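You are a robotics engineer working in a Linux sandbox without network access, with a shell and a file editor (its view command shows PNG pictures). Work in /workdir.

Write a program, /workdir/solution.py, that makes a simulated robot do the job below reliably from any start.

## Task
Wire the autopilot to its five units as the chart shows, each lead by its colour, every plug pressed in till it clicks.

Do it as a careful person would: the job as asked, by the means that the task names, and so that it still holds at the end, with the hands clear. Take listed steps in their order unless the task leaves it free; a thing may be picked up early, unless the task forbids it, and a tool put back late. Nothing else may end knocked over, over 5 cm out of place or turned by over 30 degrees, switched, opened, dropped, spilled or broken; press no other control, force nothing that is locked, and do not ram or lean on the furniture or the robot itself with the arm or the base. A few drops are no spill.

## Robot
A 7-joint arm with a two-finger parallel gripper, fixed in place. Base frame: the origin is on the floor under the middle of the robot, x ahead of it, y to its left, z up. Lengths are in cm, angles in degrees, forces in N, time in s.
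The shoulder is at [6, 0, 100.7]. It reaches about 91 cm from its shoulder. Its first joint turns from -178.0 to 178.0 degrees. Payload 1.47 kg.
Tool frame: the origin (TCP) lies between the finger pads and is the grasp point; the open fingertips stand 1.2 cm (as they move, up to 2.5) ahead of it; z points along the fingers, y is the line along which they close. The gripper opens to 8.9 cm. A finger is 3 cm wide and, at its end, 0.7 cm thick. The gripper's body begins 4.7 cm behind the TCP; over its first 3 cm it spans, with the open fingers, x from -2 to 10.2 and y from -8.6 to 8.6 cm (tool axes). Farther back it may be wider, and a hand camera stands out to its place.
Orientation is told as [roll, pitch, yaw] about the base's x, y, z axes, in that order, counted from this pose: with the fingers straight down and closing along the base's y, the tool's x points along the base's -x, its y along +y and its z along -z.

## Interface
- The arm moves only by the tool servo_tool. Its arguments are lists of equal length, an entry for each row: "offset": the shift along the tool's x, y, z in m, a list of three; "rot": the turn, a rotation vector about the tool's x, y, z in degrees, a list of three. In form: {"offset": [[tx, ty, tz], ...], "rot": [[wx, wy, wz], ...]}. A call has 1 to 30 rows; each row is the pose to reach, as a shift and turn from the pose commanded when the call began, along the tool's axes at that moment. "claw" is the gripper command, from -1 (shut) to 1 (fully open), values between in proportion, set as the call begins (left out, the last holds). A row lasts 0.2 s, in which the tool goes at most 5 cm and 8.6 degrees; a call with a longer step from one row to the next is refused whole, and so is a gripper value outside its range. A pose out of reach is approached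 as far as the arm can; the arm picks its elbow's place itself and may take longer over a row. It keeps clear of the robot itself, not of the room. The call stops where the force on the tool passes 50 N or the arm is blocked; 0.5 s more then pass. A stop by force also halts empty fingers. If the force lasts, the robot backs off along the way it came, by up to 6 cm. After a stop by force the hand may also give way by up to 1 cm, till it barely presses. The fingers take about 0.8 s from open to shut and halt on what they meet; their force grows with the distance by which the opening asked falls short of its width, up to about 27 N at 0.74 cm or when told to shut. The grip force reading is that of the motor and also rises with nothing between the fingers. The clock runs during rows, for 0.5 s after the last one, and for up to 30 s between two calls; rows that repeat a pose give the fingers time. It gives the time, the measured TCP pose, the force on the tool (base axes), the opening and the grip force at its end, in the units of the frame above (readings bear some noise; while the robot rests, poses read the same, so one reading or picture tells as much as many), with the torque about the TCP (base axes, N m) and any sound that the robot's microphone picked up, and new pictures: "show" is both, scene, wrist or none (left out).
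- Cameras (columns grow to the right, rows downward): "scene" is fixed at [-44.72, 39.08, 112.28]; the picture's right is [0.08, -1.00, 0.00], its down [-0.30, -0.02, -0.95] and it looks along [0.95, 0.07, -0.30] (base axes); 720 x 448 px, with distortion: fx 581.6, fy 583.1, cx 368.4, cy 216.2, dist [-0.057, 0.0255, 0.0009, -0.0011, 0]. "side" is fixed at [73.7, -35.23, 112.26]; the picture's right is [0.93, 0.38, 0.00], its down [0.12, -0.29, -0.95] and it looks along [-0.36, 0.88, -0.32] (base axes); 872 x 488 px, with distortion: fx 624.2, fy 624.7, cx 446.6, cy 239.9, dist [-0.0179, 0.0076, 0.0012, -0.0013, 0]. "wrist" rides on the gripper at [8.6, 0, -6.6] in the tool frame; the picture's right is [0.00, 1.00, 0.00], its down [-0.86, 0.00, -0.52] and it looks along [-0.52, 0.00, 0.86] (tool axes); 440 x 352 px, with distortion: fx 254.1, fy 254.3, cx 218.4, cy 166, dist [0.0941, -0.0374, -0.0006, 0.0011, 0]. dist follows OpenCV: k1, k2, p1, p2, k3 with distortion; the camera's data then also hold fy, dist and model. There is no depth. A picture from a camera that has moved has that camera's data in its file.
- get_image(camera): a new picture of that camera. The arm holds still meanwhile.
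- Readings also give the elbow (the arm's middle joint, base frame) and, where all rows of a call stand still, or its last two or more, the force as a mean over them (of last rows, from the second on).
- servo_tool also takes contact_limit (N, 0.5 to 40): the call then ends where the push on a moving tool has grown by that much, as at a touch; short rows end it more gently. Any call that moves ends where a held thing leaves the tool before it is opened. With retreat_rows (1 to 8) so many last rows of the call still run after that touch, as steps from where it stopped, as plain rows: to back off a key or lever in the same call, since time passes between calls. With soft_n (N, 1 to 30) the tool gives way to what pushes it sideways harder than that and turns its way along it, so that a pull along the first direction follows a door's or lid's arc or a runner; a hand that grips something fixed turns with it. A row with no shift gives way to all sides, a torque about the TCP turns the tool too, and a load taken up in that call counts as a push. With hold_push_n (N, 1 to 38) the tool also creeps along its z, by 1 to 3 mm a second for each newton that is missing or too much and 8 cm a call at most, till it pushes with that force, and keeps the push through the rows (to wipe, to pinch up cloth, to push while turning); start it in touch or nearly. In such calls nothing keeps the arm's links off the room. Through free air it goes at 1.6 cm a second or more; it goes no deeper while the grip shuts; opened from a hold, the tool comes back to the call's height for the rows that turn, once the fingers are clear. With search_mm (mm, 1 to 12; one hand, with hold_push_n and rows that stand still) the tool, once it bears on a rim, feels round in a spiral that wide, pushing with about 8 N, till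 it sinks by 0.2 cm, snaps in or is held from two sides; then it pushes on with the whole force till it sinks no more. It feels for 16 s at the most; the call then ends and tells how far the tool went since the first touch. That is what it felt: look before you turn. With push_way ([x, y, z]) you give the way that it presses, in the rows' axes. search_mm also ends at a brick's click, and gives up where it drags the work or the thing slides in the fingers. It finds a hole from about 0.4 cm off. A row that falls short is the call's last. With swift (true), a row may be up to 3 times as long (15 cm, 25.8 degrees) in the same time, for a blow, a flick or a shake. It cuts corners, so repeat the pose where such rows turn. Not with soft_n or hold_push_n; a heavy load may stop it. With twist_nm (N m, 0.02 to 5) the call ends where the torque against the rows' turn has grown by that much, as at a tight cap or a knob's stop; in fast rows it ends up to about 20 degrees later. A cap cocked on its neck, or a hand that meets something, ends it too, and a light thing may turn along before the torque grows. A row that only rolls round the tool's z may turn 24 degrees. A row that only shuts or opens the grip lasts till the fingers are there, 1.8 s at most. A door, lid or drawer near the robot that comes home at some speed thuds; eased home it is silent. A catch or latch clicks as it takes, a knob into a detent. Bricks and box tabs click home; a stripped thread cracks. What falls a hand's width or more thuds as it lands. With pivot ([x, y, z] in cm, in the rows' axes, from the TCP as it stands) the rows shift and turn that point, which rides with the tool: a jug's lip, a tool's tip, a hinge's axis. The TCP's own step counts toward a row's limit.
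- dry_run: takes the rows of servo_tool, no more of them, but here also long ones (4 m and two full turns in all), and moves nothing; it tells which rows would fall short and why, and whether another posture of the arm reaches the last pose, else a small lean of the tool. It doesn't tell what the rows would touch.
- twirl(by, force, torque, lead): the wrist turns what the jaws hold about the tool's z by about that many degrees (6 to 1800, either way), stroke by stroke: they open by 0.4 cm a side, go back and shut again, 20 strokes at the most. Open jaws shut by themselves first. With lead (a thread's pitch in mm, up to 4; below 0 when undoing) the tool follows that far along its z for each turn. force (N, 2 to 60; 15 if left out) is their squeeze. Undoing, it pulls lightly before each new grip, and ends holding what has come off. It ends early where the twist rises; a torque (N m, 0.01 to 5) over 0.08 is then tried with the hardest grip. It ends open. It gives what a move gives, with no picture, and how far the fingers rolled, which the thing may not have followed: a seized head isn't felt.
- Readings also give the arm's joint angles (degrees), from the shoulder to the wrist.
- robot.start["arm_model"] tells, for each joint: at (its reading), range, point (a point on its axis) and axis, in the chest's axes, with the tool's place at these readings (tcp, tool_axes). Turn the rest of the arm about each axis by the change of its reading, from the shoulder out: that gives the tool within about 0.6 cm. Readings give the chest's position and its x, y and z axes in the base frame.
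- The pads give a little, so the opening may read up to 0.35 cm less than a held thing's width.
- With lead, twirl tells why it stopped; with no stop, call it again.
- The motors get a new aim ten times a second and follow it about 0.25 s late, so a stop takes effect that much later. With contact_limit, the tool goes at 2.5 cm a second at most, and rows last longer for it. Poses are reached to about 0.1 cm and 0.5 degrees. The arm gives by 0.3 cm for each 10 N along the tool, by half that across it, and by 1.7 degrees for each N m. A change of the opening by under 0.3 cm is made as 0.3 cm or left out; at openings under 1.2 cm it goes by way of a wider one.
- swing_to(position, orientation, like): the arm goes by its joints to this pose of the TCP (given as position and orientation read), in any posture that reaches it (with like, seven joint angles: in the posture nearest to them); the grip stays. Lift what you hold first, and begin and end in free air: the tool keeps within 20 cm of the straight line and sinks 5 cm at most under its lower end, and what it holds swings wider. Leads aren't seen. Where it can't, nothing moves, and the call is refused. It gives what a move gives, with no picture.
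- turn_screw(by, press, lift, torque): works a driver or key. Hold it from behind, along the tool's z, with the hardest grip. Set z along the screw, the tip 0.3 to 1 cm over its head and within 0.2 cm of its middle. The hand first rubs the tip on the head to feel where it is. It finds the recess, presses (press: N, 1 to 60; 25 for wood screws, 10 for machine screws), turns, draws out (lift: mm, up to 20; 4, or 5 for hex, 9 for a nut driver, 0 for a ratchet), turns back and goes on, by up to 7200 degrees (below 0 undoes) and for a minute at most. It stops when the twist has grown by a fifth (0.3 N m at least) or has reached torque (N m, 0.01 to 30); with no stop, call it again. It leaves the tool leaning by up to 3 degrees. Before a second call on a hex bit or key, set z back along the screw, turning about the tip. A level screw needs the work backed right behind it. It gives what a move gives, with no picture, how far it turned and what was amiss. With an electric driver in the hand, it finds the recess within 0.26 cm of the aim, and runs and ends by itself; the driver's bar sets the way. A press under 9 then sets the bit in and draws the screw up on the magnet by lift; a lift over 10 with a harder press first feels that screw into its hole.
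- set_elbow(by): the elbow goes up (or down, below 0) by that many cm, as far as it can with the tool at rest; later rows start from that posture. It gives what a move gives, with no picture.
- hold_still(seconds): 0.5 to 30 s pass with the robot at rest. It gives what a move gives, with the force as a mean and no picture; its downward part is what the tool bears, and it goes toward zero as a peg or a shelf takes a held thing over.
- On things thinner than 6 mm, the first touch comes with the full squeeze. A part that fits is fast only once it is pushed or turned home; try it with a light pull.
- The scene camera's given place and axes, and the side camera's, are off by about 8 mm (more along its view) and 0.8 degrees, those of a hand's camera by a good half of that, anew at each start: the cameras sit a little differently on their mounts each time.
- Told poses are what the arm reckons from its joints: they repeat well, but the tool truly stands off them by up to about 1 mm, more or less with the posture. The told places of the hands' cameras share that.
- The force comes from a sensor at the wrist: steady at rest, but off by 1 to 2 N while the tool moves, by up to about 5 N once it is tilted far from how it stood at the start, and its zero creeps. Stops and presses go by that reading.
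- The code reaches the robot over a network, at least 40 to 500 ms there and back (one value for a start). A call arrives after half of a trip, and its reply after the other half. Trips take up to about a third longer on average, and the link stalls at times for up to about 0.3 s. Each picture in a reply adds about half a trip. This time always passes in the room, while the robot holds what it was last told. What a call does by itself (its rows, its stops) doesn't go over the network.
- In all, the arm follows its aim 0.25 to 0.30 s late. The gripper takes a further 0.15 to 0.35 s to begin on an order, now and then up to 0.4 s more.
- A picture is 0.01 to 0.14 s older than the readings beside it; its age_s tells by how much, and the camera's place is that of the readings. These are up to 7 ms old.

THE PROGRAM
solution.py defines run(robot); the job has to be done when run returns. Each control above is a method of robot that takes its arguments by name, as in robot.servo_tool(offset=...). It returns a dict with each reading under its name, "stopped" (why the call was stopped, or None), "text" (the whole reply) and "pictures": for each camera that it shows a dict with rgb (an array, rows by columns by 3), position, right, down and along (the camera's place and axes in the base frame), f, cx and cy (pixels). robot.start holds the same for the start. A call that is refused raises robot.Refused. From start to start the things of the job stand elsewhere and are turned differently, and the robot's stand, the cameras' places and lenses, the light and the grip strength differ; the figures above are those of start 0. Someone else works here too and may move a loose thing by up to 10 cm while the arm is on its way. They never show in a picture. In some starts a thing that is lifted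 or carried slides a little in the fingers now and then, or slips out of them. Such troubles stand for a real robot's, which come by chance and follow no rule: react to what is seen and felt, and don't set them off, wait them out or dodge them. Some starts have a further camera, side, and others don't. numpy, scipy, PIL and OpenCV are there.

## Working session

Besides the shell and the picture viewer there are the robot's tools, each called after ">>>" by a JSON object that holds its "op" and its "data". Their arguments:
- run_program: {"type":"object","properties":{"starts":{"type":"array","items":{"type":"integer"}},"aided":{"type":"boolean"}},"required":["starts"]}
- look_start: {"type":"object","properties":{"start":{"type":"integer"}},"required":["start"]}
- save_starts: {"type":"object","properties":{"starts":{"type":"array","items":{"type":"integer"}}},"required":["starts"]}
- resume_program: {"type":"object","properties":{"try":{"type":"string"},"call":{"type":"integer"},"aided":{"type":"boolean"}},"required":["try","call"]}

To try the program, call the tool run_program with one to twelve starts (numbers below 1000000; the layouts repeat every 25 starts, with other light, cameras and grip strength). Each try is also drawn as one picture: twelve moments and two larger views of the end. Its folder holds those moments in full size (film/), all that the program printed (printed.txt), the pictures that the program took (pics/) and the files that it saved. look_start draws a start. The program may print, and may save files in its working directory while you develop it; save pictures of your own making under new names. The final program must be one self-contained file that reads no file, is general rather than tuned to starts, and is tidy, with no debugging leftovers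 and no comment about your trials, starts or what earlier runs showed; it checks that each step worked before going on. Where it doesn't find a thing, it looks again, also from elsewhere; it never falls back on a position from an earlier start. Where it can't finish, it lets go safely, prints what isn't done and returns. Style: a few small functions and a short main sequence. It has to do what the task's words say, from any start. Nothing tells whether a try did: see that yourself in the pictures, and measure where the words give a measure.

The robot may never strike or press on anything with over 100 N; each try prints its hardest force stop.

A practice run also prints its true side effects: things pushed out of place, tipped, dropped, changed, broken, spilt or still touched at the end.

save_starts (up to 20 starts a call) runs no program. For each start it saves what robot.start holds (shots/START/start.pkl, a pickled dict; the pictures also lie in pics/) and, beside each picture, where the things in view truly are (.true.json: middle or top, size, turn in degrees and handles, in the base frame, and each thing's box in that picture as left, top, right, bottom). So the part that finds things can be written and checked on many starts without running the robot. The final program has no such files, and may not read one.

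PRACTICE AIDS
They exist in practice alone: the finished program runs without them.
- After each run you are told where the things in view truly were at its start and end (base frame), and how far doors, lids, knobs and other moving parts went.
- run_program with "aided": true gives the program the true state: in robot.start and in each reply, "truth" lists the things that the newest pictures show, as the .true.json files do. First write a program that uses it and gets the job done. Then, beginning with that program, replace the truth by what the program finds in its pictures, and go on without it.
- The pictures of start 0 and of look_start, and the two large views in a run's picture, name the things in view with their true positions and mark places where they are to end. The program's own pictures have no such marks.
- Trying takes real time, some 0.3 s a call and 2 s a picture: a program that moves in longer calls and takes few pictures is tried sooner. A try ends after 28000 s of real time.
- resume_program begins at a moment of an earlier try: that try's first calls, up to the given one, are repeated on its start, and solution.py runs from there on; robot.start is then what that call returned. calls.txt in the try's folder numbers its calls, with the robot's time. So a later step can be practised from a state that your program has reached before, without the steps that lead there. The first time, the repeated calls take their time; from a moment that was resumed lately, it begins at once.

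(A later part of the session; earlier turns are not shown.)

View /workdir/dev/v.png

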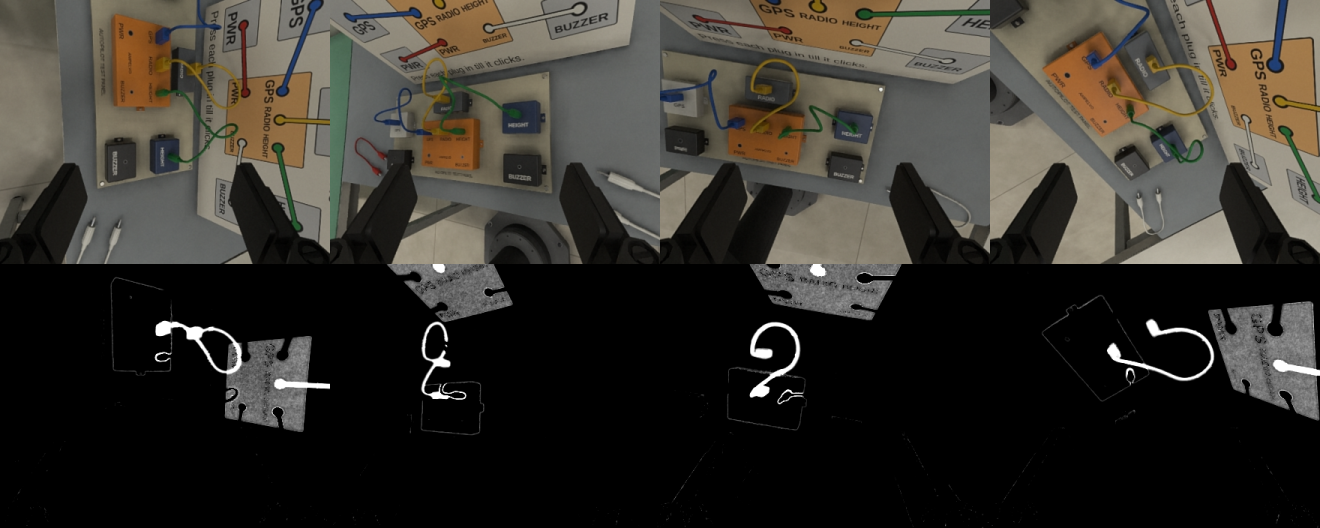

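```bash
cd /workdir; wc -l src/*.py; cat src/a_base.py src/b_kin.py src/c_world.py
```

```text
  119 src/a_base.py
  118 src/b_kin.py
  132 src/c_world.py
  125 src/d_arm.py
  214 src/e_see.py
  235 src/f_leads.py
  294 src/g_plan.py
  348 src/h_act.py
 1585 total
"""Wires the autopilot to its five units: looks, picks up each plug and presses it in till it clicks.

Lengths are in cm and angles in degrees. Poses are 4 x 4 matrices in the base frame.
The board's frame lies on the table under the autopilot, x to the right, y away from the robot.
A plug's frame lies in its front face, z along the pin, y along the wide side.
"""
from collections import namedtuple
from contextlib import suppress
from functools import cached_property
from itertools import product

import cv2
import numpy as np
from scipy import ndimage
from scipy.optimize import least_squares, linear_sum_assignment
from scipy.spatial import cKDTree
from scipy.spatial.transform import Rotation
from scipy.special import ndtr
import pickle, time  #D
np.set_printoptions(precision=2, suppress=True, linewidth=200)  #D
LOG = []  #D
import builtins  #D
def print(*a, **k):  #D
    with open('dbg.txt', 'a') as f: builtins.print(*a, file=f, **k)  #D

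# ---------------------------------------------------------------- the parts

# sockets: the unit's and the autopilot's; hole and body: width, and thickness or 0 if round;
# line: the ends of the lead's line on the chart.
Link = namedtuple('Link', 'name sockets hole body pin line')
LINKS = (
    Link('GPS', ((-15, 4.7, 2.8), (-4.2, 2.3, 3.2)), (1.3, .55), (1.7, 1.2), .9, ((-15.8, 17.3), (-4.5, 14.6))),
    Link('RADIO', ((0, 8.5, 3.2), (0, 2.3, 3.2)), (1.25, .85), (1.7, 1.2), 1.3, ((0, 21.8), (0, 14.6))),
    Link('HEIGHT', ((15, 4.7, 3.2), (4.2, 2.3, 3.2)), (.42, 0), (1.2, 0), 1.4, ((15.8, 17.4), (4.4, 14.6))),
    Link('PWR', ((-15, -3.3, 3.), (-4.2, -2.3, 3.2)), (.62, 0), (1.2, 0), 1., ((-15.8, 7.9), (-4.5, 9.1))),
    Link('BUZZER', ((15, -3.3, 2.8), (4.2, -2.3, 3.2)), (.42, 0), (1.2, 0), 1.4, ((15.8, 8.1), (4.4, 9.1))),
)
# The plate, the autopilot and the units: x from, x to, y from, y to, height.
CASES = ((-19.2, 19.2, -7, 11.8, .6), (-6.3, 6.3, -4.5, 4.6, 3.2), (-3.7, 3.7, 6.2, 10, 3.2),
         (-17.8, -12.2, 1.4, 7.2, 2.8), (12.2, 17.8, 1.9, 6.8, 3.2),
         (-17.8, -12.2, -5.8, -1.2, 3.), (12.2, 17.8, -5.8, -1.4, 2.8))
PALE_CASE = CASES[3]
BODY, RELIEF = 2.6, .9
CHART_WIDTH, CHART_HEIGHT, CHART_LEAN = 42, 30.5, 18
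BENCH_HEIGHT = 73
WALL = 37  # how far behind the autopilot the bench ends
REGION = 22  # half the width of what one survey takes in
FACE_CLEAR = .3  # how far the pads stay behind a plug's face
APPROACH, HOVER = 4, .9  # the last straight way to a plug, and of a pin to its socket
SEATED = .19  # a plug that shows higher than this over its socket is not home
RELEASE = 1.3  # how far the jaws open to let go
DRAG = .25  # the share by which a plug that is set down gets drawn in by its cord
TETHER = 20  # how much of a lead's cord may be drawn out
ARCH = 11.5  # how far a cord may stand off its seated plugs, on average
STANDING = -.75  # a plug whose pin points down more steeply than this stands
LEVEL = np.array([2000, .3, 3, .3, 2000, 2000])  # how firmly a fit holds a level plug's shifts and turns
# Shares of red, green and blue, with the plate's beige taken as grey.
CHROMA = {'red': (.57, .21, .22), 'yellow': (.448, .404, .148), 'green': (.21, .475, .315),
          'blue': (.17, .275, .555), 'white': (.31, .325, .365), 'paper orange': (.43, .335, .235)}
COLOURS = ('red', 'yellow', 'green', 'blue', 'white')
UP = np.array([0, 0, 1.])


class Trouble(Exception):
    """A step did not work."""


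class OutOfReach(Trouble):
    """A plug cannot be found, or the hand cannot get at it."""


# ---------------------------------------------------------------- poses

def unit(v):
    return v / np.linalg.norm(v, axis=-1, keepdims=True)


def norm(v):
    return np.linalg.norm(v, axis=-1)


def heading(angle):
    return np.array([np.cos(np.radians(angle)), np.sin(np.radians(angle)), 0])


def pose(place=(0, 0, 0), axes=np.eye(3)):
    out = np.eye(4)
    out[:3, :3], out[:3, 3] = axes, place
    return out


def turn(x=0, y=0, z=0):
    return pose(axes=Rotation.from_rotvec([x, y, z], degrees=True).as_matrix())


def aimed(place, z, x):
    """The pose at place with this z axis and its x axis as near to x as can be."""
    z = unit(np.asarray(z, float))
    y = unit(np.cross(z, x))
    return pose(place, np.c_[np.cross(y, z), y, z])


def raised(frame, height):
    return pose(UP * height) @ frame


def carry(frame, points):
    """Points given in a frame, or in each of a stack of frames, seen from outside."""
    points = np.asarray(points, float)
    if frame.ndim == 2:
        return points @ frame[:3, :3].T + frame[:3, 3]
    return points @ np.swapaxes(frame[:, :3, :3], 1, 2) + frame[:, None, :3, 3]


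def grid(*axes):
    return np.stack(np.meshgrid(*axes, indexing='ij'), -1).reshape(-1, len(axes)).astype(float)


inv = np.linalg.inv


# ---------------------------------------------------------------- the arm's build

SHOULDER, MAST = np.array([6, 0, 100.7]), np.array([-10, 17.])
UPPER, FORE, HAND = np.array([5.25, 0, 29.3]), np.array([-7.75, 0, 34.25]), np.array([-7.6, 0, 24.7])
LOW, HIGH = np.array([-175, -116, -175, -3, -175, -95, -175]), np.array([175, 118, 175, 181, 175, 178, 175])
JOINT_WEIGHT = np.array([.6, 1.5, .6, 1.5, .7, 1, .5])
DOWN = turn(y=180)
MOUNT = aimed((8.6, 0, -6.6), (-.517, 0, .856), (0, 1, 0))
TIP, WIDE = 2.5, 8.87
# The hand's bulk behind the fingers, as balls: x, y, z, radius.
BULK = np.array([(0, y, z, r) for y in (-2.4, 0, 2.4) for z, r in ((-7.5, 2.9), (-10.5, 3.5), (-13.5, 3.7))]
                + [(-4.2, y, z, 1.9) for y in (-1.5, 1.5) for z in (-9.2, -11.3)]
                + [(9.1, 0, -8.5, 2.1), (6.3, 0, -10.8, 1.2), (0, 0, -18, 5), (0, 0, -24, 6)])
# One finger with its levers, y counted from the pad.
FINGER = np.array([(x, y, z, 0) for x in (-1.5, -.5, .5, 1.5) for y in (0, .7) for z in (TIP, 1.7, .8, -.4, -1.7)]
                  + [(x, 1.25, z, 0) for x in (-.85, .85) for z in (1.5, .3, -.9)]
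                  + [(0, .8, -2.3, 1.4), (0, 2.3, -3.4, 1.5), (0, 3.6, -4.3, 1.6), (0, 3.2, -6.3, 1.6)])


def finger(width, side):
    return (FINGER + [0, width / 2, -1.3 * excess((width - 2) / (WIDE - 2)), 0]) * [1, side, 1, 1]


def hand_balls(width):
    return np.vstack([finger(width, 1), finger(width, -1), BULK])


def spin(angles, axis):
    return Rotation.from_rotvec(np.outer(angles, np.eye(3)[axis])).as_matrix()


def forward(postures):
    """The tool's poses, the elbows and the wrists of a stack of postures."""
    q = np.radians(np.atleast_2d(postures)).T
    upper = spin(q[0], 2) @ spin(q[1], 1) @ spin(q[2], 2)
    fore = upper @ spin(q[3], 1)
    hand = fore @ spin(q[4], 2) @ spin(q[5], 1)
    elbow = SHOULDER + upper @ UPPER
    wrist = elbow + fore @ FORE
    tools = np.tile(np.eye(4), (len(hand), 1, 1))
    tools[:, :3, :3], tools[:, :3, 3] = hand @ spin(q[6] + np.pi, 2), wrist + hand @ HAND
    return tools, elbow, wrist


def inverse(tool):
    """The postures that reach a pose, found in closed form for each angle of the last joint."""
    q7 = np.radians(np.arange(-170, 170.1, 2.5))
    hand = tool[:3, :3] @ spin(-q7 - np.pi, 2)
    reach = tool[:3, 3] - hand @ HAND - SHOULDER
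    bend = (norm(reach) ** 2 - UPPER @ UPPER - FORE @ FORE) / (2 * norm(UPPER) * norm(FORE))
    q7, hand, reach, bend = (v[abs(bend) < 1] for v in (q7, hand, reach, bend))
    if not len(q7):
        return np.zeros((0, 7))
    q4 = np.arccos(bend) + np.arctan2(UPPER[0], UPPER[2]) - np.arctan2(FORE[0], FORE[2])
    elbow = spin(q4, 1)
    w, w0 = unit(reach), unit(UPPER + elbow @ FORE)
    n0 = np.cross([0, 1., 0], w0)
    along = (hand[:, :, 1] * w).sum(1)
    across = hand[:, :, 1] - along[:, None] * w + 1e-9
    cos = -(elbow[:, :, 2] * w0).sum(1) * along / ((elbow[:, :, 2] * n0).sum(1) * norm(across))
    sin = np.sqrt(np.maximum(1 - cos ** 2, 0))
    found = []
    for swivel, flip in product((1, -1), (1, -1)):
        n = cos[:, None] * unit(across) + swivel * sin[:, None] * np.cross(w, unit(across))
        upper = np.stack([n, np.cross(w, n), w], -1) @ np.stack([n0, np.cross(w0, n0), w0], -2)
        rest = np.swapaxes(upper @ elbow, 1, 2) @ hand
        found.append(np.c_[np.arctan2(flip * upper[:, 1, 2], flip * upper[:, 0, 2]),
                           flip * np.arccos(np.clip(upper[:, 2, 2], -1, 1)),
                           np.arctan2(flip * upper[:, 2, 1], -flip * upper[:, 2, 0]), q4,
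                           np.arctan2(-rest[:, 0, 1], rest[:, 1, 1]),
                           np.arctan2(-rest[:, 2, 0], rest[:, 2, 2]), q7][abs(cos) < 1])
    found = np.degrees(np.vstack(found))
    return found[((found > LOW + 4) & (found < HIGH - 4)).all(1)]


def excess(value):
    return np.maximum(value, 0) ** 2


def strain(postures):
    """How awkward postures are: near the mast, the robot's own body or a joint's end, or with a low elbow."""
    q = np.atleast_2d(postures)
    _, elbow, wrist = forward(q)
    upper_end = SHOULDER + spin(np.radians(q[:, 0]), 2) @ spin(np.radians(q[:, 1]), 1) @ UP * UPPER[2]
    mast = np.min([norm(p[:, :2] - MAST) for p in (upper_end, elbow, (elbow + wrist) / 2, wrist)], 0)
    return (.3 * excess(17 - mast) + .03 * excess(116 - elbow[:, 2]) + .1 * excess(88 - wrist[:, 2])
            + .03 * excess(q[:, 3] - 150) + .02 * excess(38 - q[:, 3]) + .004 * excess(15 - abs(q[:, 5]))
            + .01 * excess(abs(q[:, [0, 4, 6]]) - [140, 150, 155]).sum(1) + .001 * excess(abs(q[:, 2]) - 55)
            + .02 * excess(-70 - q[:, 5]) + .02 * excess(q[:, 5] - 140) + .0005 * excess(abs(q[:, 4]) - 80))


def lean_and_twist(tool):
    """A pose's turn, split into the lean of the fingers and the heading of the camera's side."""
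    z = tool[:3, 2]
    axis = np.cross(z, UP) + 1e-12
    lean = unit(axis) * np.arctan2(norm(axis), -z[2])
    x = Rotation.from_rotvec(-lean).as_matrix() @ tool[:3, 0]
    return lean, np.degrees(np.arctan2(x[1], x[0]))


def between(first, last, long_way=False):
    """Closely spaced poses from one pose to another, twisting the short or the long way round."""
    (lean0, twist0), (lean1, twist1) = lean_and_twist(first), lean_and_twist(last)
    twist = (twist1 - twist0 + 180) % 360 - 180
    twist -= 360 * np.sign(twist) * long_way
    shift = last[:3, 3] - first[:3, 3]
    steps = int(max(norm(shift) / 2.5, np.hypot(np.degrees(norm(lean1 - lean0)), twist) / 7.5)) + 1
    return [pose(first[:3, 3] + f * shift, Rotation.from_rotvec(lean0 + f * (lean1 - lean0)).as_matrix())
            @ turn(z=twist0 + f * twist - 180) @ DOWN for f in np.arange(1, steps + 1) / steps]


def through(stops, long_way=False):
    """Closely spaced poses through several stops; the largest twist may go the long way round."""
    legs = list(zip(stops, stops[1:]))
    main = np.argmax([abs((lean_and_twist(a)[1] - lean_and_twist(b)[1] + 180) % 360 - 180) for a, b in legs])
    return [tool for index, leg in enumerate(legs) for tool in between(*leg, long_way and index == main)]


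# ---------------------------------------------------------------- what is known of the room

class World:
    """The board, the chart, the seated plugs and the leads, as last seen."""

    def __init__(self, board):
        self.board, self.chart = board, None
        self.front = np.degrees(np.arctan2(-board[1, 1], -board[0, 1]))
        self.colour = {}
        self.seated = set()
        self.leads = {link: np.zeros((0, 3)) for link in LINKS}
        self.loose = {link: [] for link in LINKS}
        self.expected, self.failed = {}, []

    def socket(self, link, end):
        return carry(self.board, link.sockets[end])

    def home(self, link, end, lean=0):
        """A plug's pose in its socket."""
        return aimed(self.socket(link, end), -UP, heading(self.front + lean))

    def seats(self, link):
        return [self.home(link, end) for end in (0, 1) if (link, end) in self.seated]

    def open_end(self, link):
        return next((end for end in (0, 1) if (link, end) not in self.seated), None)

    def unfinished(self):
        return [link for link in LINKS if self.open_end(link) is not None]

    def loose_places(self, link):
        """Where the lead's loose plugs were seen, and where one should lie."""
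        return [plug[:3, 3] for plug in self.loose[link]] + [self.expected.get(link, self.board[:3, 3])]

    def height(self, points):
        return points[..., 2] - self.board[2, 3]

    def ground(self, points):
        """The height of the top that lies under each point: the table's, the plate's or a case's."""
        x, y, _ = np.moveaxis(carry(inv(self.board), points), -1, 0)
        return np.max([top * ((x0 < x) & (x < x1) & (y0 < y) & (y < y1)) for x0, x1, y0, y1, top in CASES], 0)

    def solids(self):
        """Boxes, each as the pose of its middle and its half sizes."""
        boxes = [(self.board @ pose(((x0 + x1) / 2, (y0 + y1) / 2, 0)), ((x1 - x0) / 2, (y1 - y0) / 2, top))
                 for x0, x1, y0, y1, top in CASES]
        boxes += [(self.board @ pose(link.sockets[end]), (link.body[0] / 2, .6, BODY + RELIEF))
                  for link, end in self.seated]
        boxes.append((self.board @ pose((0, WALL + 50, 0)), (200, 50, 200)))
        if self.chart is None:
            return boxes + [(self.board @ pose((0, 36, 0)), (40, 20, CHART_HEIGHT))]
        return boxes + [(self.chart @ pose((0, 8, CHART_HEIGHT / 2)), (CHART_WIDTH / 2, 8, CHART_HEIGHT / 2))]

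    def gap(self, points):
        """The distance from points to the nearest solid thing on the table."""
        gaps = []
        for frame, half in self.solids():
            out = abs(carry(inv(frame), points)) - half
            gaps.append(norm(np.maximum(out, 0)) + np.minimum(out.max(-1), 0))
        return np.min(gaps, 0)

    def room(self, points):
        return np.minimum(self.gap(points), self.height(points))

    def hand_room(self, tools, width):
        """The least room round the hand at each pose, short of the margin that its bulk needs."""
        balls = hand_balls(width)
        points = carry(np.reshape(tools, (-1, 4, 4)), balls[:, :3])
        return (self.room(points) - balls[:, 3] - .5 * (balls[:, 3] > 0)).min(1)

    def arm_room(self, postures):
        """The least room round the forearm in each posture."""
        _, elbow, wrist = forward(postures)
        points = np.stack([elbow + f * (wrist - elbow) for f in (.3, .65, 1)], 1)
        return self.room(points).min(1) - 8

    def ease(self, tool):
        """The strain of the best posture for a pose."""
        options = inverse(tool)
        return (strain(options) + excess(1 - self.arm_room(options))).min() if len(options) else np.inf

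    def cords(self, but=None):
        return np.vstack([points for link, points in self.leads.items() if link is not but])

    def loop_room(self, postures):
        """How far the hand stays, in each posture, out of the space in which seated plugs' cords may arch."""
        balls = hand_balls(WIDE)[::3]
        points, rooms = carry(forward(postures)[0], balls[:, :3]), [np.full(len(postures), ARCH)]
        for link in LINKS:
            if tails := [carry(seat, -UP * (BODY + RELIEF)) for seat in self.seats(link)]:
                rooms.append((np.mean([norm(points - tail) for tail in tails], 0) - balls[:, 3]).min(1) - ARCH)
        return np.min(rooms, 0)

    def lofty(self, postures, floor):
        """Whether each posture is clear of everything, with the whole hand this high over the table."""
        tools, balls = forward(postures)[0], hand_balls(WIDE)[::3]
        points = carry(tools, balls[:, :3])
        low = (self.height(points) - balls[:, 3]).min(1)
        room = (cKDTree(np.vstack([self.cords(), -UP])).query(points)[0] - balls[:, 3]).min(1)
        return (low > floor) & (np.minimum(self.hand_room(tools, WIDE), room) > 2) & (self.arm_room(postures) > 1)


def postures_along(world, tools, start=None):
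    """The easiest run of postures through the poses and its cost, or None."""
    last, cost, trail = None if start is None else start[None], np.zeros(1), []
    for tool in tools:
        options = inverse(tool)
        if not len(options):
            return None
        load = strain(options) + excess(1 - world.arm_room(options))
        keep = load < load.min() + 25
        options, load = options[keep], load[keep]
        if last is None:
            links, cost = np.zeros(len(options), int), load
        else:
            steps = .006 * (((options[:, None] - last) * JOINT_WEIGHT) ** 2).sum(2) + cost
            links, cost = steps.argmin(1), steps.min(1) + .2 * load
        trail.append((options, links))
        last = options
    cost += load
    run, index = [], cost.argmin()
    for options, links in trail[::-1]:
        run.insert(0, options[index])
        index = links[index]
    run = np.array(run if start is None else [start] + run)
    places = forward(run)[0][:, :3, 3]
    stray = norm(forward((run[1:] + run[:-1]) / 2)[0][:, :3, 3] - (places[1:] + places[:-1]) / 2)
    if stray.max() > 2 or world.arm_room(run).min() < -1:
        return None
    return run[-len(tools):], cost.min()
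```

```bash
cd /workdir; cat src/d_arm.py src/e_see.py
```

```text
# ---------------------------------------------------------------- moving

class Arm:
    """The robot's controls in terms of poses, with its last readings."""

    def __init__(self, robot):
        self.robot, self.random = robot, np.random.default_rng(0)
        self.mount_fix, self.tint = np.eye(4), np.ones(3)
        self.grip = self.way = None
        self.note(robot.start)

    def note(self, reply, aim=None):
        if 'passed its limit' in str(reply['stopped']): print('   FORCE', str(reply['stopped'])[38:52], reply['clock'], carry(inv(DBG[0].board), reply['position']).round() if DBG else '')  #D
        if reply.get('heard') and 'snap' not in str(reply['heard']): print('   HEARD', reply['heard'], reply['clock'])  #D
        self.reply, self.joints, self.width = reply, np.array(reply['joint angles'], float), reply['width']
        self.tool = pose(reply['position'], Rotation.from_euler('xyz', reply['orientation'], True).as_matrix()) @ DOWN
        lost = aim is None or reply['stopped'] or norm(aim[:3, 3] - self.tool[:3, 3]) > .7
        self.aim = self.tool if lost else aim
        return reply

    def servo(self, tools, **options):
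        rows = inv(self.aim) @ np.array(tools)
        return self.note(self.robot.servo_tool(
            offset=(rows[:, :3, 3] / 100).tolist(),
            rot=Rotation.from_matrix(rows[:, :3, :3]).as_rotvec(degrees=True).tolist(), **options), tools[-1])

    def slide(self, tool, **options):
        """A short straight move; tells whether it got there."""
        return not self.servo(between(self.aim, tool) + [tool], **options)['stopped']

    def settle(self, tool):
        """A short move, with what it fell short by made good."""
        self.slide(tool)
        self.aim = self.tool
        self.slide(tool)

    def ease_off(self):
        """Lets a downward push drop to a light touch; tells whether a click was heard."""
        reply = self.servo([self.aim] * 5, hold_push_n=3, push_way=(-self.aim[2, :3]).tolist())
        self.aim = self.tool
        return 'snap' in str(reply.get('heard'))

    def jaws(self, width):
        self.servo([self.aim] * 6, claw=float(2 * width / WIDE - 1))

    def wait(self, seconds):
        self.note(self.robot.hold_still(seconds=seconds), self.aim)

    def swing(self, posture):
        tool = forward(posture)[0][0]
        angles = Rotation.from_matrix((tool @ DOWN)[:3, :3]).as_euler('xyz', True)
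        reply = self.robot.swing_to(position=tool[:3, 3].tolist(), orientation=angles.tolist(), like=posture.tolist())
        if self.note(reply, tool)['stopped']:
            raise Trouble('the arm was stopped: ' + str(reply['stopped']))

    def follow(self, postures):
        """Goes through a run of postures in as few swings as keep the tool on its way."""
        run = np.vstack([self.joints, postures])
        tools, at = forward(run)[0], 0
        marks = carry(tools, [(0, 0, TIP), (8, 0, -8)])
        while at < len(run) - 1:
            to = at + 1
            while to + 1 < len(run) and to - at < 12:
                line = forward(np.linspace(run[at], run[to + 1], to + 2 - at))[0]
                if norm(carry(line, [(0, 0, TIP), (8, 0, -8)]) - marks[at:to + 2]).max() > 1.2:
                    break
                to += 1
            try:
                self.swing(run[to])
            except self.robot.Refused:
                print('   refused', run[at].round(), run[to].round())  #D
                if self.servo(between(self.aim, tools[at + 1]) + list(tools[at + 2:to + 1]))['stopped']:
                    raise Trouble('the arm was stopped')
            at = to

    def travel(self, world, goal, floor=16):
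        """Goes to a posture high over everything, by way of another if the direct way is not clear."""
        for attempt in range(400):
            way = np.linspace(self.joints, goal, 24)
            if attempt:
                via = (self.joints + goal) / 2 + self.random.normal(0, min(5 + attempt / 4, 50), 7) / JOINT_WEIGHT / 2
                via = np.clip(via, LOW + 8, HIGH - 8)
                way = np.vstack([np.linspace(self.joints, via, 13), np.linspace(via, goal, 12)[1:]])
            ends = world.height(forward(way[[0, -1]])[0][:, :3, 3]).min()
            if not world.lofty(way[2:-2], min(floor, ends - 4.5)).all():
                continue
            room = world.loop_room(way)
            if (room < np.repeat(room[[0, -1]], 12).clip(max=0) * np.linspace(-1, 1, 24) ** 4 - attempt / 60).any():
                continue
            if strain(way).max() > strain(way[[0, -1]]).max() + 15 + attempt / 8:
                continue
            try:
                for leg in ([way[12], goal] if attempt else [goal]):
                    pieces = int(abs((leg - self.joints) * JOINT_WEIGHT).max() / 45) + 1
                    for posture in np.linspace(self.joints, leg, pieces + 1)[1:]:
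                        self.swing(posture)
                return
            except self.robot.Refused:
                print('   travel refused', self.joints.round(), posture.round())  #D
        raise Trouble('no free way for the arm')

    def look(self):
        """A picture from the hand's camera, once the arm is at rest."""
        self.wait(.5)
        reply = self.robot.get_image(camera='wrist')
        LOG.append(dict(pic=reply['pictures']['wrist'], tool=self.tool, width=self.width, truth=reply.get('truth'), tag=TAG[0]))  #D
        return View(reply['pictures']['wrist'], self)

    def look_at(self, world, target, side, slant, distance, floor=17):
        """A picture of the target from this side and this far off the plumb line, or None if out of reach."""
        back = heading(side) * np.sin(np.radians(slant)) + UP * np.cos(np.radians(slant))
        camera = aimed(target + distance * back, -back, heading(side + 90))
        options = np.vstack([inverse(camera @ turn(z=roll) @ inv(MOUNT))[::2] for roll in range(0, 360, 20)])
        if not len(options):
            return None
        cost = strain(options) + norm((options - self.joints) * JOINT_WEIGHT) / 30
        options = options[np.argsort(cost)[:(cost < 15).sum()]]
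        for some in np.array_split(options, len(options) // 40 + 1):
            if len(some) and (clear := world.lofty(some, floor) & (world.loop_room(some) > 0)).any():
                self.travel(world, some[clear][0])
                return self.look()
        return None
TAG = ['']  #D


# ---------------------------------------------------------------- pictures

class View:
    """A picture from the hand's camera and where it was taken."""

    def __init__(self, picture, arm):
        self.arm, self.rgb = arm, picture['rgb']
        self.told = pose(picture['position'], np.c_[picture['right'], picture['down'], picture['along']])
        self.focal = np.array([picture['f'], picture['fy']])
        self.centre, self.lens = np.array([picture['cx'], picture['cy']]), np.array(picture['dist'], float)
        self.tool, self.width, self.masks = arm.tool, arm.width, {}

    @property
    def camera(self):
        return self.told @ self.arm.mount_fix

    def pixels(self, points):
        seen = carry(inv(self.camera), points)
        x, y = np.moveaxis(np.clip(seen[..., :2] / np.maximum(seen[..., 2:], .5), -1.4, 1.4), -1, 0)
        k1, k2, p1, p2 = self.lens[:4]
        r = x * x + y * y
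        k = 1 + k1 * r + k2 * r * r
        return np.stack([x * k + 2 * p1 * x * y + p2 * (r + 2 * x * x),
                         y * k + 2 * p2 * x * y + p1 * (r + 2 * y * y)], -1) * self.focal + self.centre

    def rays(self, pixels):
        flat = cv2.undistortPoints(((pixels - self.centre) / self.focal).reshape(-1, 1, 2), np.eye(3), self.lens)
        return unit(np.c_[flat[:, 0], np.ones(len(flat))]) @ self.camera[:3, :3].T

    def on_level(self, pixels, z):
        rays, eye = self.rays(pixels), self.camera[:3, 3]
        return eye + rays * ((z - eye[2]) / rays[:, 2:])

    def read(self, image, points, outside=0.):
        """The image's values where the points show."""
        column, row = np.moveaxis(self.pixels(points), -1, 0)
        return ndimage.map_coordinates(image, [row, column], order=1, cval=outside, output=np.float32)

    def colours(self, points):
        return np.stack([self.read(channel, points, np.nan) for channel in np.moveaxis(self.rgb, -1, 0)], -1)

    def beside(self, things):
        """1 where the picture shows none of these things, each given by its corners."""
        image = np.ones(self.rgb.shape[:2], np.uint8)
        for corners in things:
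            cv2.fillConvexPoly(image, cv2.convexHull(self.pixels(corners).astype(np.int32)), 0)
        return image

    @cached_property
    def free(self):
        """1 where the fingers do not hide the room."""
        parts = [part for side in (1, -1) for part in np.split(finger(self.width, side), [-4])]
        star = np.vstack([np.eye(3), -np.eye(3)])[:, None]
        return self.beside(carry(self.tool, part[:, :3] + (part[:, 3:] + .45) * star).reshape(-1, 3) for part in parts)

    def mask(self, colour):
        """How much of this colour each pixel holds, from 0 to 1."""
        if colour not in self.masks:
            light = cv2.GaussianBlur(self.rgb / self.arm.tint, (0, 0), .5)
            total, grey = light.sum(2, keepdims=True), np.array(CHROMA['white'])
            tinge = (light - total * grey) / (total + .12)
            if colour == 'white':
                level = (light / grey).min(2) / 3
                around = cv2.medianBlur(np.uint8(np.clip(120 * level, 0, 255)), 61) / 120
                share = np.clip((level / np.maximum(around, .55) - 1.03) / .3, 0, 1)
                share *= np.clip((.04 - norm(cv2.blur(tinge, (3, 3)))) / .015, 0, 1)
            else:
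                full = CHROMA[colour] - grey
                amount = tinge @ full / (full @ full)
                stray = norm(tinge - amount[..., None] * full) / norm(full)
                share = np.clip((amount - .2) / .5, 0, 1) * np.clip((.13 + .17 * amount - stray) / .08, 0, 1)
            if colour in ('green', 'blue'):  # these fade at their edges against orange and yellow
                warm = cv2.dilate(np.uint8(tinge[..., 0] - tinge[..., 2] > .18), np.ones((5, 5)))
                share = np.where(warm, cv2.dilate(share, np.ones((3, 3))), share)
            self.masks[colour] = share.astype(np.float32)
        return self.masks[colour]


# ---------------------------------------------------------------- the board and the chart

def guess_boards(view, table):
    """Board poses for the orange patches that have the autopilot's size."""
    orange = cv2.inRange(cv2.cvtColor(view.rgb, cv2.COLOR_RGB2HSV), (7, 150, 50), (19, 255, 255))
    _, labels, stats, _ = cv2.connectedComponentsWithStats(orange)
    for index in 1 + np.argsort(-stats[1:, 4])[:3]:
        points = view.on_level(np.argwhere(labels == index)[:, ::-1], table + 2.8)
        (x, y), size, angle = cv2.minAreaRect(points[:, :2].astype(np.float32))
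        if 11 < max(size) < 16.5 and 7.5 < min(size) < 13:
            away = np.degrees(np.arctan2(y - SHOULDER[1], x - SHOULDER[0]))
            angle += 90 * (size[0] < size[1])
            yield pose((x, y, table)) @ turn(z=away - 90 + (angle - away) % 180 - 90)


def find_hole(view, frame, hole, reach):
    """The pixel of a socket's hole near the frame's origin: a dark patch with a rim. None if not plain."""
    fine, wide, deep = 30, hole[0], hole[1] or hole[0]
    a, b, n = int((wide / 2 + .35) * fine), int((deep / 2 + .35) * fine), int(reach * fine)
    x, y = abs(np.mgrid[-a:a + 1, -b:b + 1]) / fine
    edge = np.maximum(x - wide / 2, y - deep / 2) if hole[1] else np.hypot(x, y) - wide / 2
    blur = .55 * norm(frame[:3, 3] - view.camera[:3, 3]) / view.focal[0]
    basis = np.linalg.qr(np.c_[np.ones(edge.size), ndtr(-edge / blur).ravel(), ndtr((.07 - edge) / blur).ravel()])[0]
    patch = carry(frame, grid(np.arange(-a - n, a + n + 1), np.arange(-b - n, b + n + 1), [0]) / fine)
    fitted = total = 0
    for channel in np.moveaxis(view.rgb, -1, 0):
        flat = view.read(channel, patch).reshape(2 * (a + n) + 1, -1)
        flat -= flat.mean()
        parts = [cv2.matchTemplate(flat, k.reshape(edge.shape).astype(np.float32), cv2.TM_CCORR) for k in basis.T]
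        fitted += parts[1] ** 2 + parts[2] ** 2
        total += cv2.matchTemplate(flat * flat, np.ones(edge.shape, np.float32), cv2.TM_CCORR) - parts[0] ** 2
    score = fitted / (total + 12 * edge.size)
    i, j = np.unravel_index(score.argmax(), score.shape)
    if score[i, j] < .6 or not (0 < i < 2 * n and 0 < j < 2 * n):
        return None
    peak = [.5 * (s[0] - s[2]) / (s[0] - 2 * s[1] + s[2]) for s in (score[i - 1:i + 2, j], score[i, j - 1:j + 2])]
    return view.pixels(carry(frame, np.array([i - n + peak[0], j - n + peak[1], 0]) / fine))


def adjust(arm, board, views, reach):
    """Fits the board's pose and the camera's true seat on the hand to the holes seen."""
    holes = [(view, socket, find_hole(view, board @ pose(socket), link.hole, reach))
             for view in views for link in LINKS for socket in link.sockets
             if view.read(view.free, carry(board, [socket]))[0] > .99]
    holes = [hole for hole in holes if hole[2] is not None]
    if len(holes) < 16:
        raise Trouble('the sockets were not found')

    def errors(v):
        arm.mount_fix = pose(v[:3]) @ turn(*v[3:6])
        moved = board @ pose(v[6:9]) @ turn(z=v[9])
        return np.concatenate([view.pixels(carry(moved, socket)) - pixel for view, socket, pixel in holes] + [v[:6] / 3])

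    fit = least_squares(errors, np.zeros(10), loss='cauchy', f_scale=2.5 * reach).x
    return board @ pose(fit[6:9]) @ turn(z=fit[9]), np.median(abs(errors(fit)))


def plate_colour(board, views):
    """The colour of the plate where it is well lit, at its middling brightness."""
    plate = carry(board, grid((-10.5, -9, 9, 10.5), np.arange(-4, 11), [.6]))
    seen = np.vstack([view.colours(plate) for view in views])
    middling = np.nanmedian(norm(seen))
    return middling * np.median(unit(seen[norm(seen) > middling]), 0)


def measure_board(arm, guess):
    """Looks at the board from several sides and returns its exact pose."""
    world = World(guess)
    shots = ((0, 0, 8, 28), (0, 0, 35, 21), (-10, -70, 30, 21), (-10, 20, 10, 20), (-6, 80, 35, 22),
             (10, 70, 30, 21), (10, -20, 10, 20), (6, -80, 35, 22))
    views = [arm.look_at(world, carry(guess, (x, 0, 3)), world.front + side, slant, distance, 7)
             for x, side, slant, distance in shots]
    views = [view for view in views if view]
    places = [seen[:3, 3] for view in views for seen in guess_boards(view, guess[2, 3])]
    guess = pose(np.median(places + [guess[:3, 3]], 0), guess[:3, :3])
    for reach in (1.8, .8, .3):
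        guess, error = adjust(arm, guess, views, reach)
    if error > .6:
        raise Trouble('the sockets do not match the board')
    arm.tint = plate_colour(guess, views)
    print('board', len(views), error.round(2), arm.tint, guess[:3, 3])  #D
    return guess


def find_board(arm):
    """Sweeps the hand's camera over the bench till the board is found."""
    for bearing in (45, 75, 15, 105, -15, 45):
        try:
            arm.swing(np.array([bearing, -10, 0, 110, 0, 62, 0.]))
        except arm.robot.Refused:
            continue
        for guess in guess_boards(arm.look(), BENCH_HEIGHT):
            try:
                return World(measure_board(arm, guess))
            except Trouble as trouble:
                print('board', trouble)  #D
                arm.mount_fix = np.eye(4)
    raise Trouble('the board was not found')


def fit_chart(world, view):
    """The chart's pose, how well its drawing matches, and how much of each colour each of its lines holds."""
    def on_face(points):
        return np.c_[np.array(points)[:, 0], np.zeros(len(points)), np.array(points)[:, 1]]

    rim = np.array([p for p in grid(*[np.linspace(-1, 1, 7)] * 2) if abs(p).max() == 1])
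    inside, outside = (on_face(rim * (np.array([6.8, 5.8]) + margin) + (0, 12)) for margin in (-.5, .5))
    lines = [on_face(np.linspace(*link.line, 8)) for link in LINKS]
    orange = view.mask('paper orange')
    inked = np.max([view.mask(colour) for colour in COLOURS[:4]], 0) * (1 - orange)
    best = np.array([0, 22, 0.])
    for step, count in ((1.3, 15), (.5, 4), (.2, 4)):
        tries = best + grid(*[np.arange(-count, count + 1)] * 3) * step * (1, .7, 1.5)
        faces = np.tile(np.eye(4), (len(tries), 1, 1))
        faces[:, :3, :3], faces[:, :2, 3] = spin(np.radians(tries[:, 2]), 2), tries[:, :2]
        faces = world.board @ faces @ turn(x=-CHART_LEAN)
        score = sum(sign * view.read(cv2.GaussianBlur(image, (0, 0), 3 * step), carry(faces, points)).mean(1)
                    for sign, image, points in ((1, orange, inside), (-1, orange, outside), (1, inked, np.vstack(lines))))
        best, face = tries[score.argmax()], faces[score.argmax()]
    shares = [[view.read(view.mask(colour), carry(face, line)).mean() for colour in COLOURS] for line in lines]
    return face, score.max(), np.array(shares)


def read_chart(arm, world):
    """Finds where the chart stands and which colour it gives to each unit."""
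    for x, side, distance in ((2, 0, 40), (-8, 25, 44), (12, -25, 44), (2, 0, 48)):
        view = arm.look_at(world, carry(world.board, (x, 22, 12)), world.front + side, 55, distance)
        if view:
            face, score, shares = fit_chart(world, view)
            links, colours = linear_sum_assignment(-shares)
            if score > .8 and np.sort(shares[links, colours])[1] > .4:
                world.chart, world.colour = face, {link: COLOURS[c] for link, c in zip(LINKS, colours)}
                return
    raise Trouble('the chart could not be read')
```

```bash
cd /workdir; cat src/f_leads.py
```

```text
# ---------------------------------------------------------------- the leads

def plug_parts(link, across):
    """The corners of a plug's body, of its strain relief with the start of the cord, and of its pin."""
    def ring(radius, z):
        return [(*(radius * heading(a))[:2], z) for a in range(0, 360, 30)]

    wide, thick = link.body
    if thick:
        body = grid((-.5, .5), (-.5, .5), (0, -1)) * (wide + thick - across, across, BODY)
        pin = grid((-.5, .5), (-.5, .5), (0, 1)) * (*np.roll(link.hole, int(across == wide)) - .08, link.pin)
    else:
        body = np.array(ring(wide / 2, 0) + ring(wide / 2, -BODY))
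        pin = np.array(ring(link.hole[0] / 2 - .03, 0) + ring(link.hole[0] / 2 - .03, link.pin))
    return body, np.array(ring(.37, -BODY) + ring(.25, -BODY - RELIEF) + ring(.18, -BODY - RELIEF - .4)), pin


class Outline:
    """Compares a plug's outline at any pose with the colour that the pictures show round one place."""

    def __init__(self, views, colour, link, middle, across=None):
        self.parts, self.windows = plug_parts(link, across or link.body[0]), []
        for view in views:
            size = view.focal[0] / carry(inv(view.camera), middle)[2]
            steps = np.arange(-int(3 * size), int(3 * size) + 1, 1 + int(size / 14))
            pixels = grid(steps, steps)
            pixels = (pixels[norm(pixels) < 3 * size] + view.pixels(middle)).astype(int)
            pixels = pixels[((pixels >= 0) & (pixels < view.rgb.shape[1::-1])).all(1)]
            pixels = pixels[view.free[pixels[:, 1], pixels[:, 0]] > 0]
            if len(pixels) > .35 * len(steps) ** 2:
                self.windows.append((view, np.float32(pixels), view.mask(colour)[pixels[:, 1], pixels[:, 0]], size))

    def distances(self, plug):
        """For each picture, how far each pixel lies outside the plug's outline, in cm."""
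        for view, pixels, _, size in self.windows:
            nearest = []
            for part in self.parts:
                corners = cv2.convexHull(np.float32(view.pixels(carry(plug, part))))[:, 0]
                normals = unit((np.roll(corners, -1, 0) - corners)[:, ::-1] * np.float32((1, -1)))
                nearest.append((normals @ pixels.T - (normals * corners).sum(1)[:, None]).max(0))
            outside = np.minimum(*nearest[:2])
            pin_in_front = (view.camera[:3, 3] - plug[:3, 3]) @ plug[:3, 2] > 0
            yield (np.maximum(outside, -nearest[2]) if pin_in_front else outside) / size

    def errors(self, plug, blur=.07):
        return np.concatenate([np.clip(.5 - outside / (3 * blur), 0, 1) - window[2]
                               for outside, window in zip(self.distances(plug), self.windows)])

    def match(self, plug, strictness=1):
        """Near 1 where the colour fills the outline and, as strictly as asked, keeps inside it."""
        def share(values):
            return values.sum() / max(len(values), 1)

        return np.mean([share(colour[outside < -.08]) - strictness * share(colour[abs(outside - .25) < .13])
                        for outside, (_, _, colour, _) in zip(self.distances(plug), self.windows)])

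    def fit(self, plug, stiffness, blurs=(.2, .07)):
        """The best pose near this one. stiffness: how firmly each of its shifts and turns is held."""
        def moved(v):
            return plug @ pose(v[:3] - UP * BODY / 2) @ turn(*v[3:] * 30) @ pose(UP * BODY / 2)

        v = np.zeros(6)
        for blur in blurs:
            v = least_squares(lambda u: np.r_[self.errors(moved(u - 1), blur), (u - 1) * stiffness], v + 1,
                              diff_step=.01, max_nfev=10, xtol=2e-3, ftol=1e-4).x - 1
        return moved(v)


def carve(world, views, colour, centre):
    """The points round the centre that show this colour in every picture, and how strongly."""
    def agreed(points, spread):
        seen = np.array([view.read(np.where(telling, cv2.dilate(view.mask(colour), np.ones((spread,) * 2)), np.nan),
                                   points, np.nan) for view, telling in zip(views, tellings)])
        return np.where(np.isfinite(seen).sum(0) >= 3, np.nan_to_num(seen, nan=1).min(0), 0)

    paper = carry(world.chart, grid((-.52, .52), [0], (0, 1.02)) * (CHART_WIDTH, 0, CHART_HEIGHT))
    gps = carry(world.board, grid(PALE_CASE[:2], PALE_CASE[2:4], (0, PALE_CASE[4])))
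    tellings = [view.free & view.beside([paper, gps] * (colour == 'white')) for view in views]
    cells = carry(pose((*centre[:2], world.board[2, 3])), grid(*[np.arange(-REGION, REGION)] * 2, np.arange(19)) + .5)
    cells = cells[agreed(cells, 15) > .4]
    points = (cells[:, None] + grid(*[(-.375, -.125, .125, .375)] * 3)).reshape(-1, 3)
    points = points[agreed(points, 3) > .4]
    points = points[world.gap(points) > np.where(world.height(points) > 7, .8, .2)]
    return points, agreed(points, 1)


def settled(world, outline, link, plug):
    """The plug laid exactly level, flat or on edge, if the pictures show it nearly so."""
    along, middle = unit(plug[:3, 2] * (1, 1, 0)), carry(plug, -UP * BODY / 2)
    above = world.height(middle) - world.ground(middle)
    if abs(plug[2, 2]) > .16 or abs(above - .75) > .45:
        return plug
    flat = aimed(middle + along * BODY / 2 + (.6 - above) * UP, along, UP)
    if not link.body[1]:
        level = outline.fit(flat, LEVEL, [.07])
        return level if outline.match(level) > outline.match(plug) - .1 else plug
    poses = [outline.fit(flat, LEVEL, [.07]),
             outline.fit(raised(flat, .25) @ turn(z=90), LEVEL[[1, 0, 2, 4, 3, 5]], [.07]), plug]
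    return poses[np.argmax([outline.match(p) for p in poses] + np.array([.04, .04, 0]))]


def best_fit(world, outline, link, middle):
    """The plug's pose round a place, tried from several beginnings and the other way round."""
    def misfit(plug):
        sunk = -world.room(carry(plug, np.vstack(outline.parts))).min()
        return norm(outline.errors(plug)) * (1 + excess(sunk - .15))

    starts = [min((pose(middle) @ turn(z=yaw) @ turn(y=dip) @ aimed((1.1, 0, 0), (1, 0, 0), UP)
                   for yaw in range(0, 360, 20)), key=lambda plug: norm(outline.errors(plug, .2))) for dip in (0, 35, 75)]
    starts.append(starts[0] @ pose(-2.2 * UP) @ turn(x=180))
    rolls = (0, 60, 120) if link.body[1] else (0,)
    return min((outline.fit(start @ turn(z=roll), .3) for start in starts for roll in rolls), key=misfit)


def find_plugs(world, views, link, points, strength):
    """The poses of the lead's loose plugs, fitted to the thick places of its cloud."""
    if len(points) < 50:
        return []
    tree, plugs = cKDTree(points), []
    bulk = np.array([strength[near].sum() for near in tree.query_ball_point(points, .8)])
    bulk[world.height(points) > 7] = 0
    bulk[world.ground(points) > 3] *= 1.6  # on the autopilot a plug is partly hidden and shows thinner
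    for seated in world.seated:
        bulk[norm(points - world.socket(*seated) - 1.3 * UP) < 1.9] = 0
    for _ in range(6):
        if bulk.max() < 55 or len(plugs) == 2 - len(world.seats(link)):
            break
        near = tree.query_ball_point(points[bulk.argmax()], 1.3)
        middle = np.average(points[near], 0, bulk[near] ** 2)
        bulk[norm(points - middle) < 1.7] = 0
        outline = Outline(views, world.colour[link], link, middle)
        if len(outline.windows) < 3:
            continue
        plug = best_fit(world, outline, link, middle)
        FITS.append((link, 0, outline.match(plug), plug))  #D
        if outline.match(plug) > .62 and all(norm(plug[:3, 3] - other[:3, 3]) > 1 for other in plugs):
            plugs.append(settled(world, outline, link, plug))
            bulk[norm(points - carry(plug, -UP * 1.6)) < 2] = 0
    return plugs
FITS = []  #D


def cord_of(points, plugs):
    """The part of a cloud that hangs together with these plugs, with their true shape in place of their blur."""
    if not plugs or not len(points):
        return points
    bodies = carry(np.array(plugs), grid((-.3, .3), (-.5, 0, .5), np.arange(-BODY, .1, .2))).reshape(-1, 3)
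    points = np.vstack([bodies, points])
    cells = np.int32((points - points.min(0)) / 1.6)
    filled = np.zeros(cells.max(0) + 1, bool)
    filled[tuple(cells.T)] = True
    labels = ndimage.label(filled, np.ones((3, 3, 3)))[0][tuple(cells.T)]
    keep = np.isin(labels, labels[:len(bodies)]) & (cKDTree(bodies).query(points)[0] > 1.5)
    return np.vstack([bodies, points[keep]])


def showing(views, world, link, end):
    """The pictures in which the fingers hide neither this socket nor a plug in it."""
    points = world.socket(link, end) + grid((-1, 1), (-1, 1), (0, 2))
    return [view for view in views if view.read(view.free, points).min() > .99]


def check_seats(world, views):
    """Takes back each seated plug whose socket the pictures show open."""
    for link, end in list(world.seated):
        socket = world.board @ pose(link.sockets[end])
        holes = sum(find_hole(view, socket, link.hole, .3) is not None for view in showing(views, world, link, end))
        if holes: print('  UNSEATED' if holes > 1 else '  HOLE', f'{world.colour[link][0]}{end} {holes}')  #D
        if holes > 1:
            world.seated.remove((link, end))
            world.expected[link] = socket[:3, 3]


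def foot_edges(view, link, home, lifts):
    """For each lift of a seated plug, how sharply the picture changes across the near foot of its body."""
    eye = carry(inv(home), view.camera[:3, 3])
    ways = np.array([heading(np.degrees(np.arctan2(eye[1], eye[0])) + angle) for angle in range(-50, 51, 10)])
    size = (link.body[::-1] / (abs(ways[:, :2]) + 1e-9)).min(1, keepdims=True) if link.body[1] else link.body[0]
    foot = carry(home, ways * size / 2) + lifts[:, None, None] * UP
    above, below = view.colours(foot + .08 * UP), view.colours(foot - .08 * UP)
    return np.sqrt(norm(above - below) / (norm(above + below) + 400)).mean(1)


def find_lifted(arm, world):
    """Looks at the seated plugs from low down. For each lead that has one not right home: its end and its lift."""
    TAG[0] = 'inspect'  #D
    views = [arm.look_at(world, carry(world.board, (x, 1, 3)), world.front + side, 50, 28, 12)
             for x, sides in ((-9, (-120, -70, -25, 25, 70)), (9, (-70, -25, 25, 70, 120))) for side in sides]
    lifts, lifted = np.arange(-.2, 1, .02), {}
    out = []  #D
    for link, end in world.seated:
        home = world.home(link, end)
        near = [view for view in showing(filter(None, views), world, link, end)
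                if norm(view.camera[:3, 3] - home[:3, 3]) < 36]
        if len(near) > 1:
            edges = ndimage.gaussian_filter1d(np.mean([foot_edges(view, link, home, lifts) for view in near], 0), 2)
            out.append(f'{world.colour[link][0]}{end} {len(near)}/{lifts[edges.argmax()]:.2f}/{edges.max():.2f}')  #D
            if lifts[edges.argmax()] > SEATED:
                lifted[link] = end, lifts[edges.argmax()]
    print('  LIFTED' if lifted else '   lifts', len(list(filter(None, views))), *sorted(out))  #D
    return lifted


def renew(world, views, centre):
    """Replaces what is known of the leads round a place by what these pictures show."""
    def unseen(points):
        inside = abs(points - centre)[:, :2].max(1) < REGION - 1
        return ~inside | (np.sum([view.read(view.free, points) > .9 for view in views], 0) < 3)

    check_seats(world, views)
    for link in LINKS:
        points, strength = carve(world, views, world.colour[link], centre)
        found = find_plugs(world, views, link, points, strength)
        kept = [plug for plug in world.loose[link] if unseen(carry(plug, [3 * UP, -5 * UP])).any()
                and all(norm(plug[:3, 3] - other[:3, 3]) > 1.5 for other in found)]
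        world.loose[link] = (found + kept)[:2 - len(world.seats(link))]
        points = np.vstack([world.leads[link][unseen(world.leads[link])], points])
        world.leads[link] = cord_of(points, world.loose[link] + world.seats(link))


def survey(arm, world, centre):
    """Looks at a place from four sides and renews what is known of the leads there."""
    views, first = [], arm.random.uniform(-25, 25) + world.front
    centre = np.array([*centre[:2], world.board[2, 3] + 2])
    for side in (0, 90, 180, 270, 45, 315, 135, 225):
        for slant in (30, 16) if len(views) < 4 else ():
            view = arm.look_at(world, centre, first + side, slant, 33)
            if view:
                views.append(view)
                break
    if len(views) >= 3:
        LOG[-1]['centre'] = centre; LOG[-1]['n'] = len(views); LOG[-1]['before'] = snap(world)  #D
        renew(world, views, centre)
```

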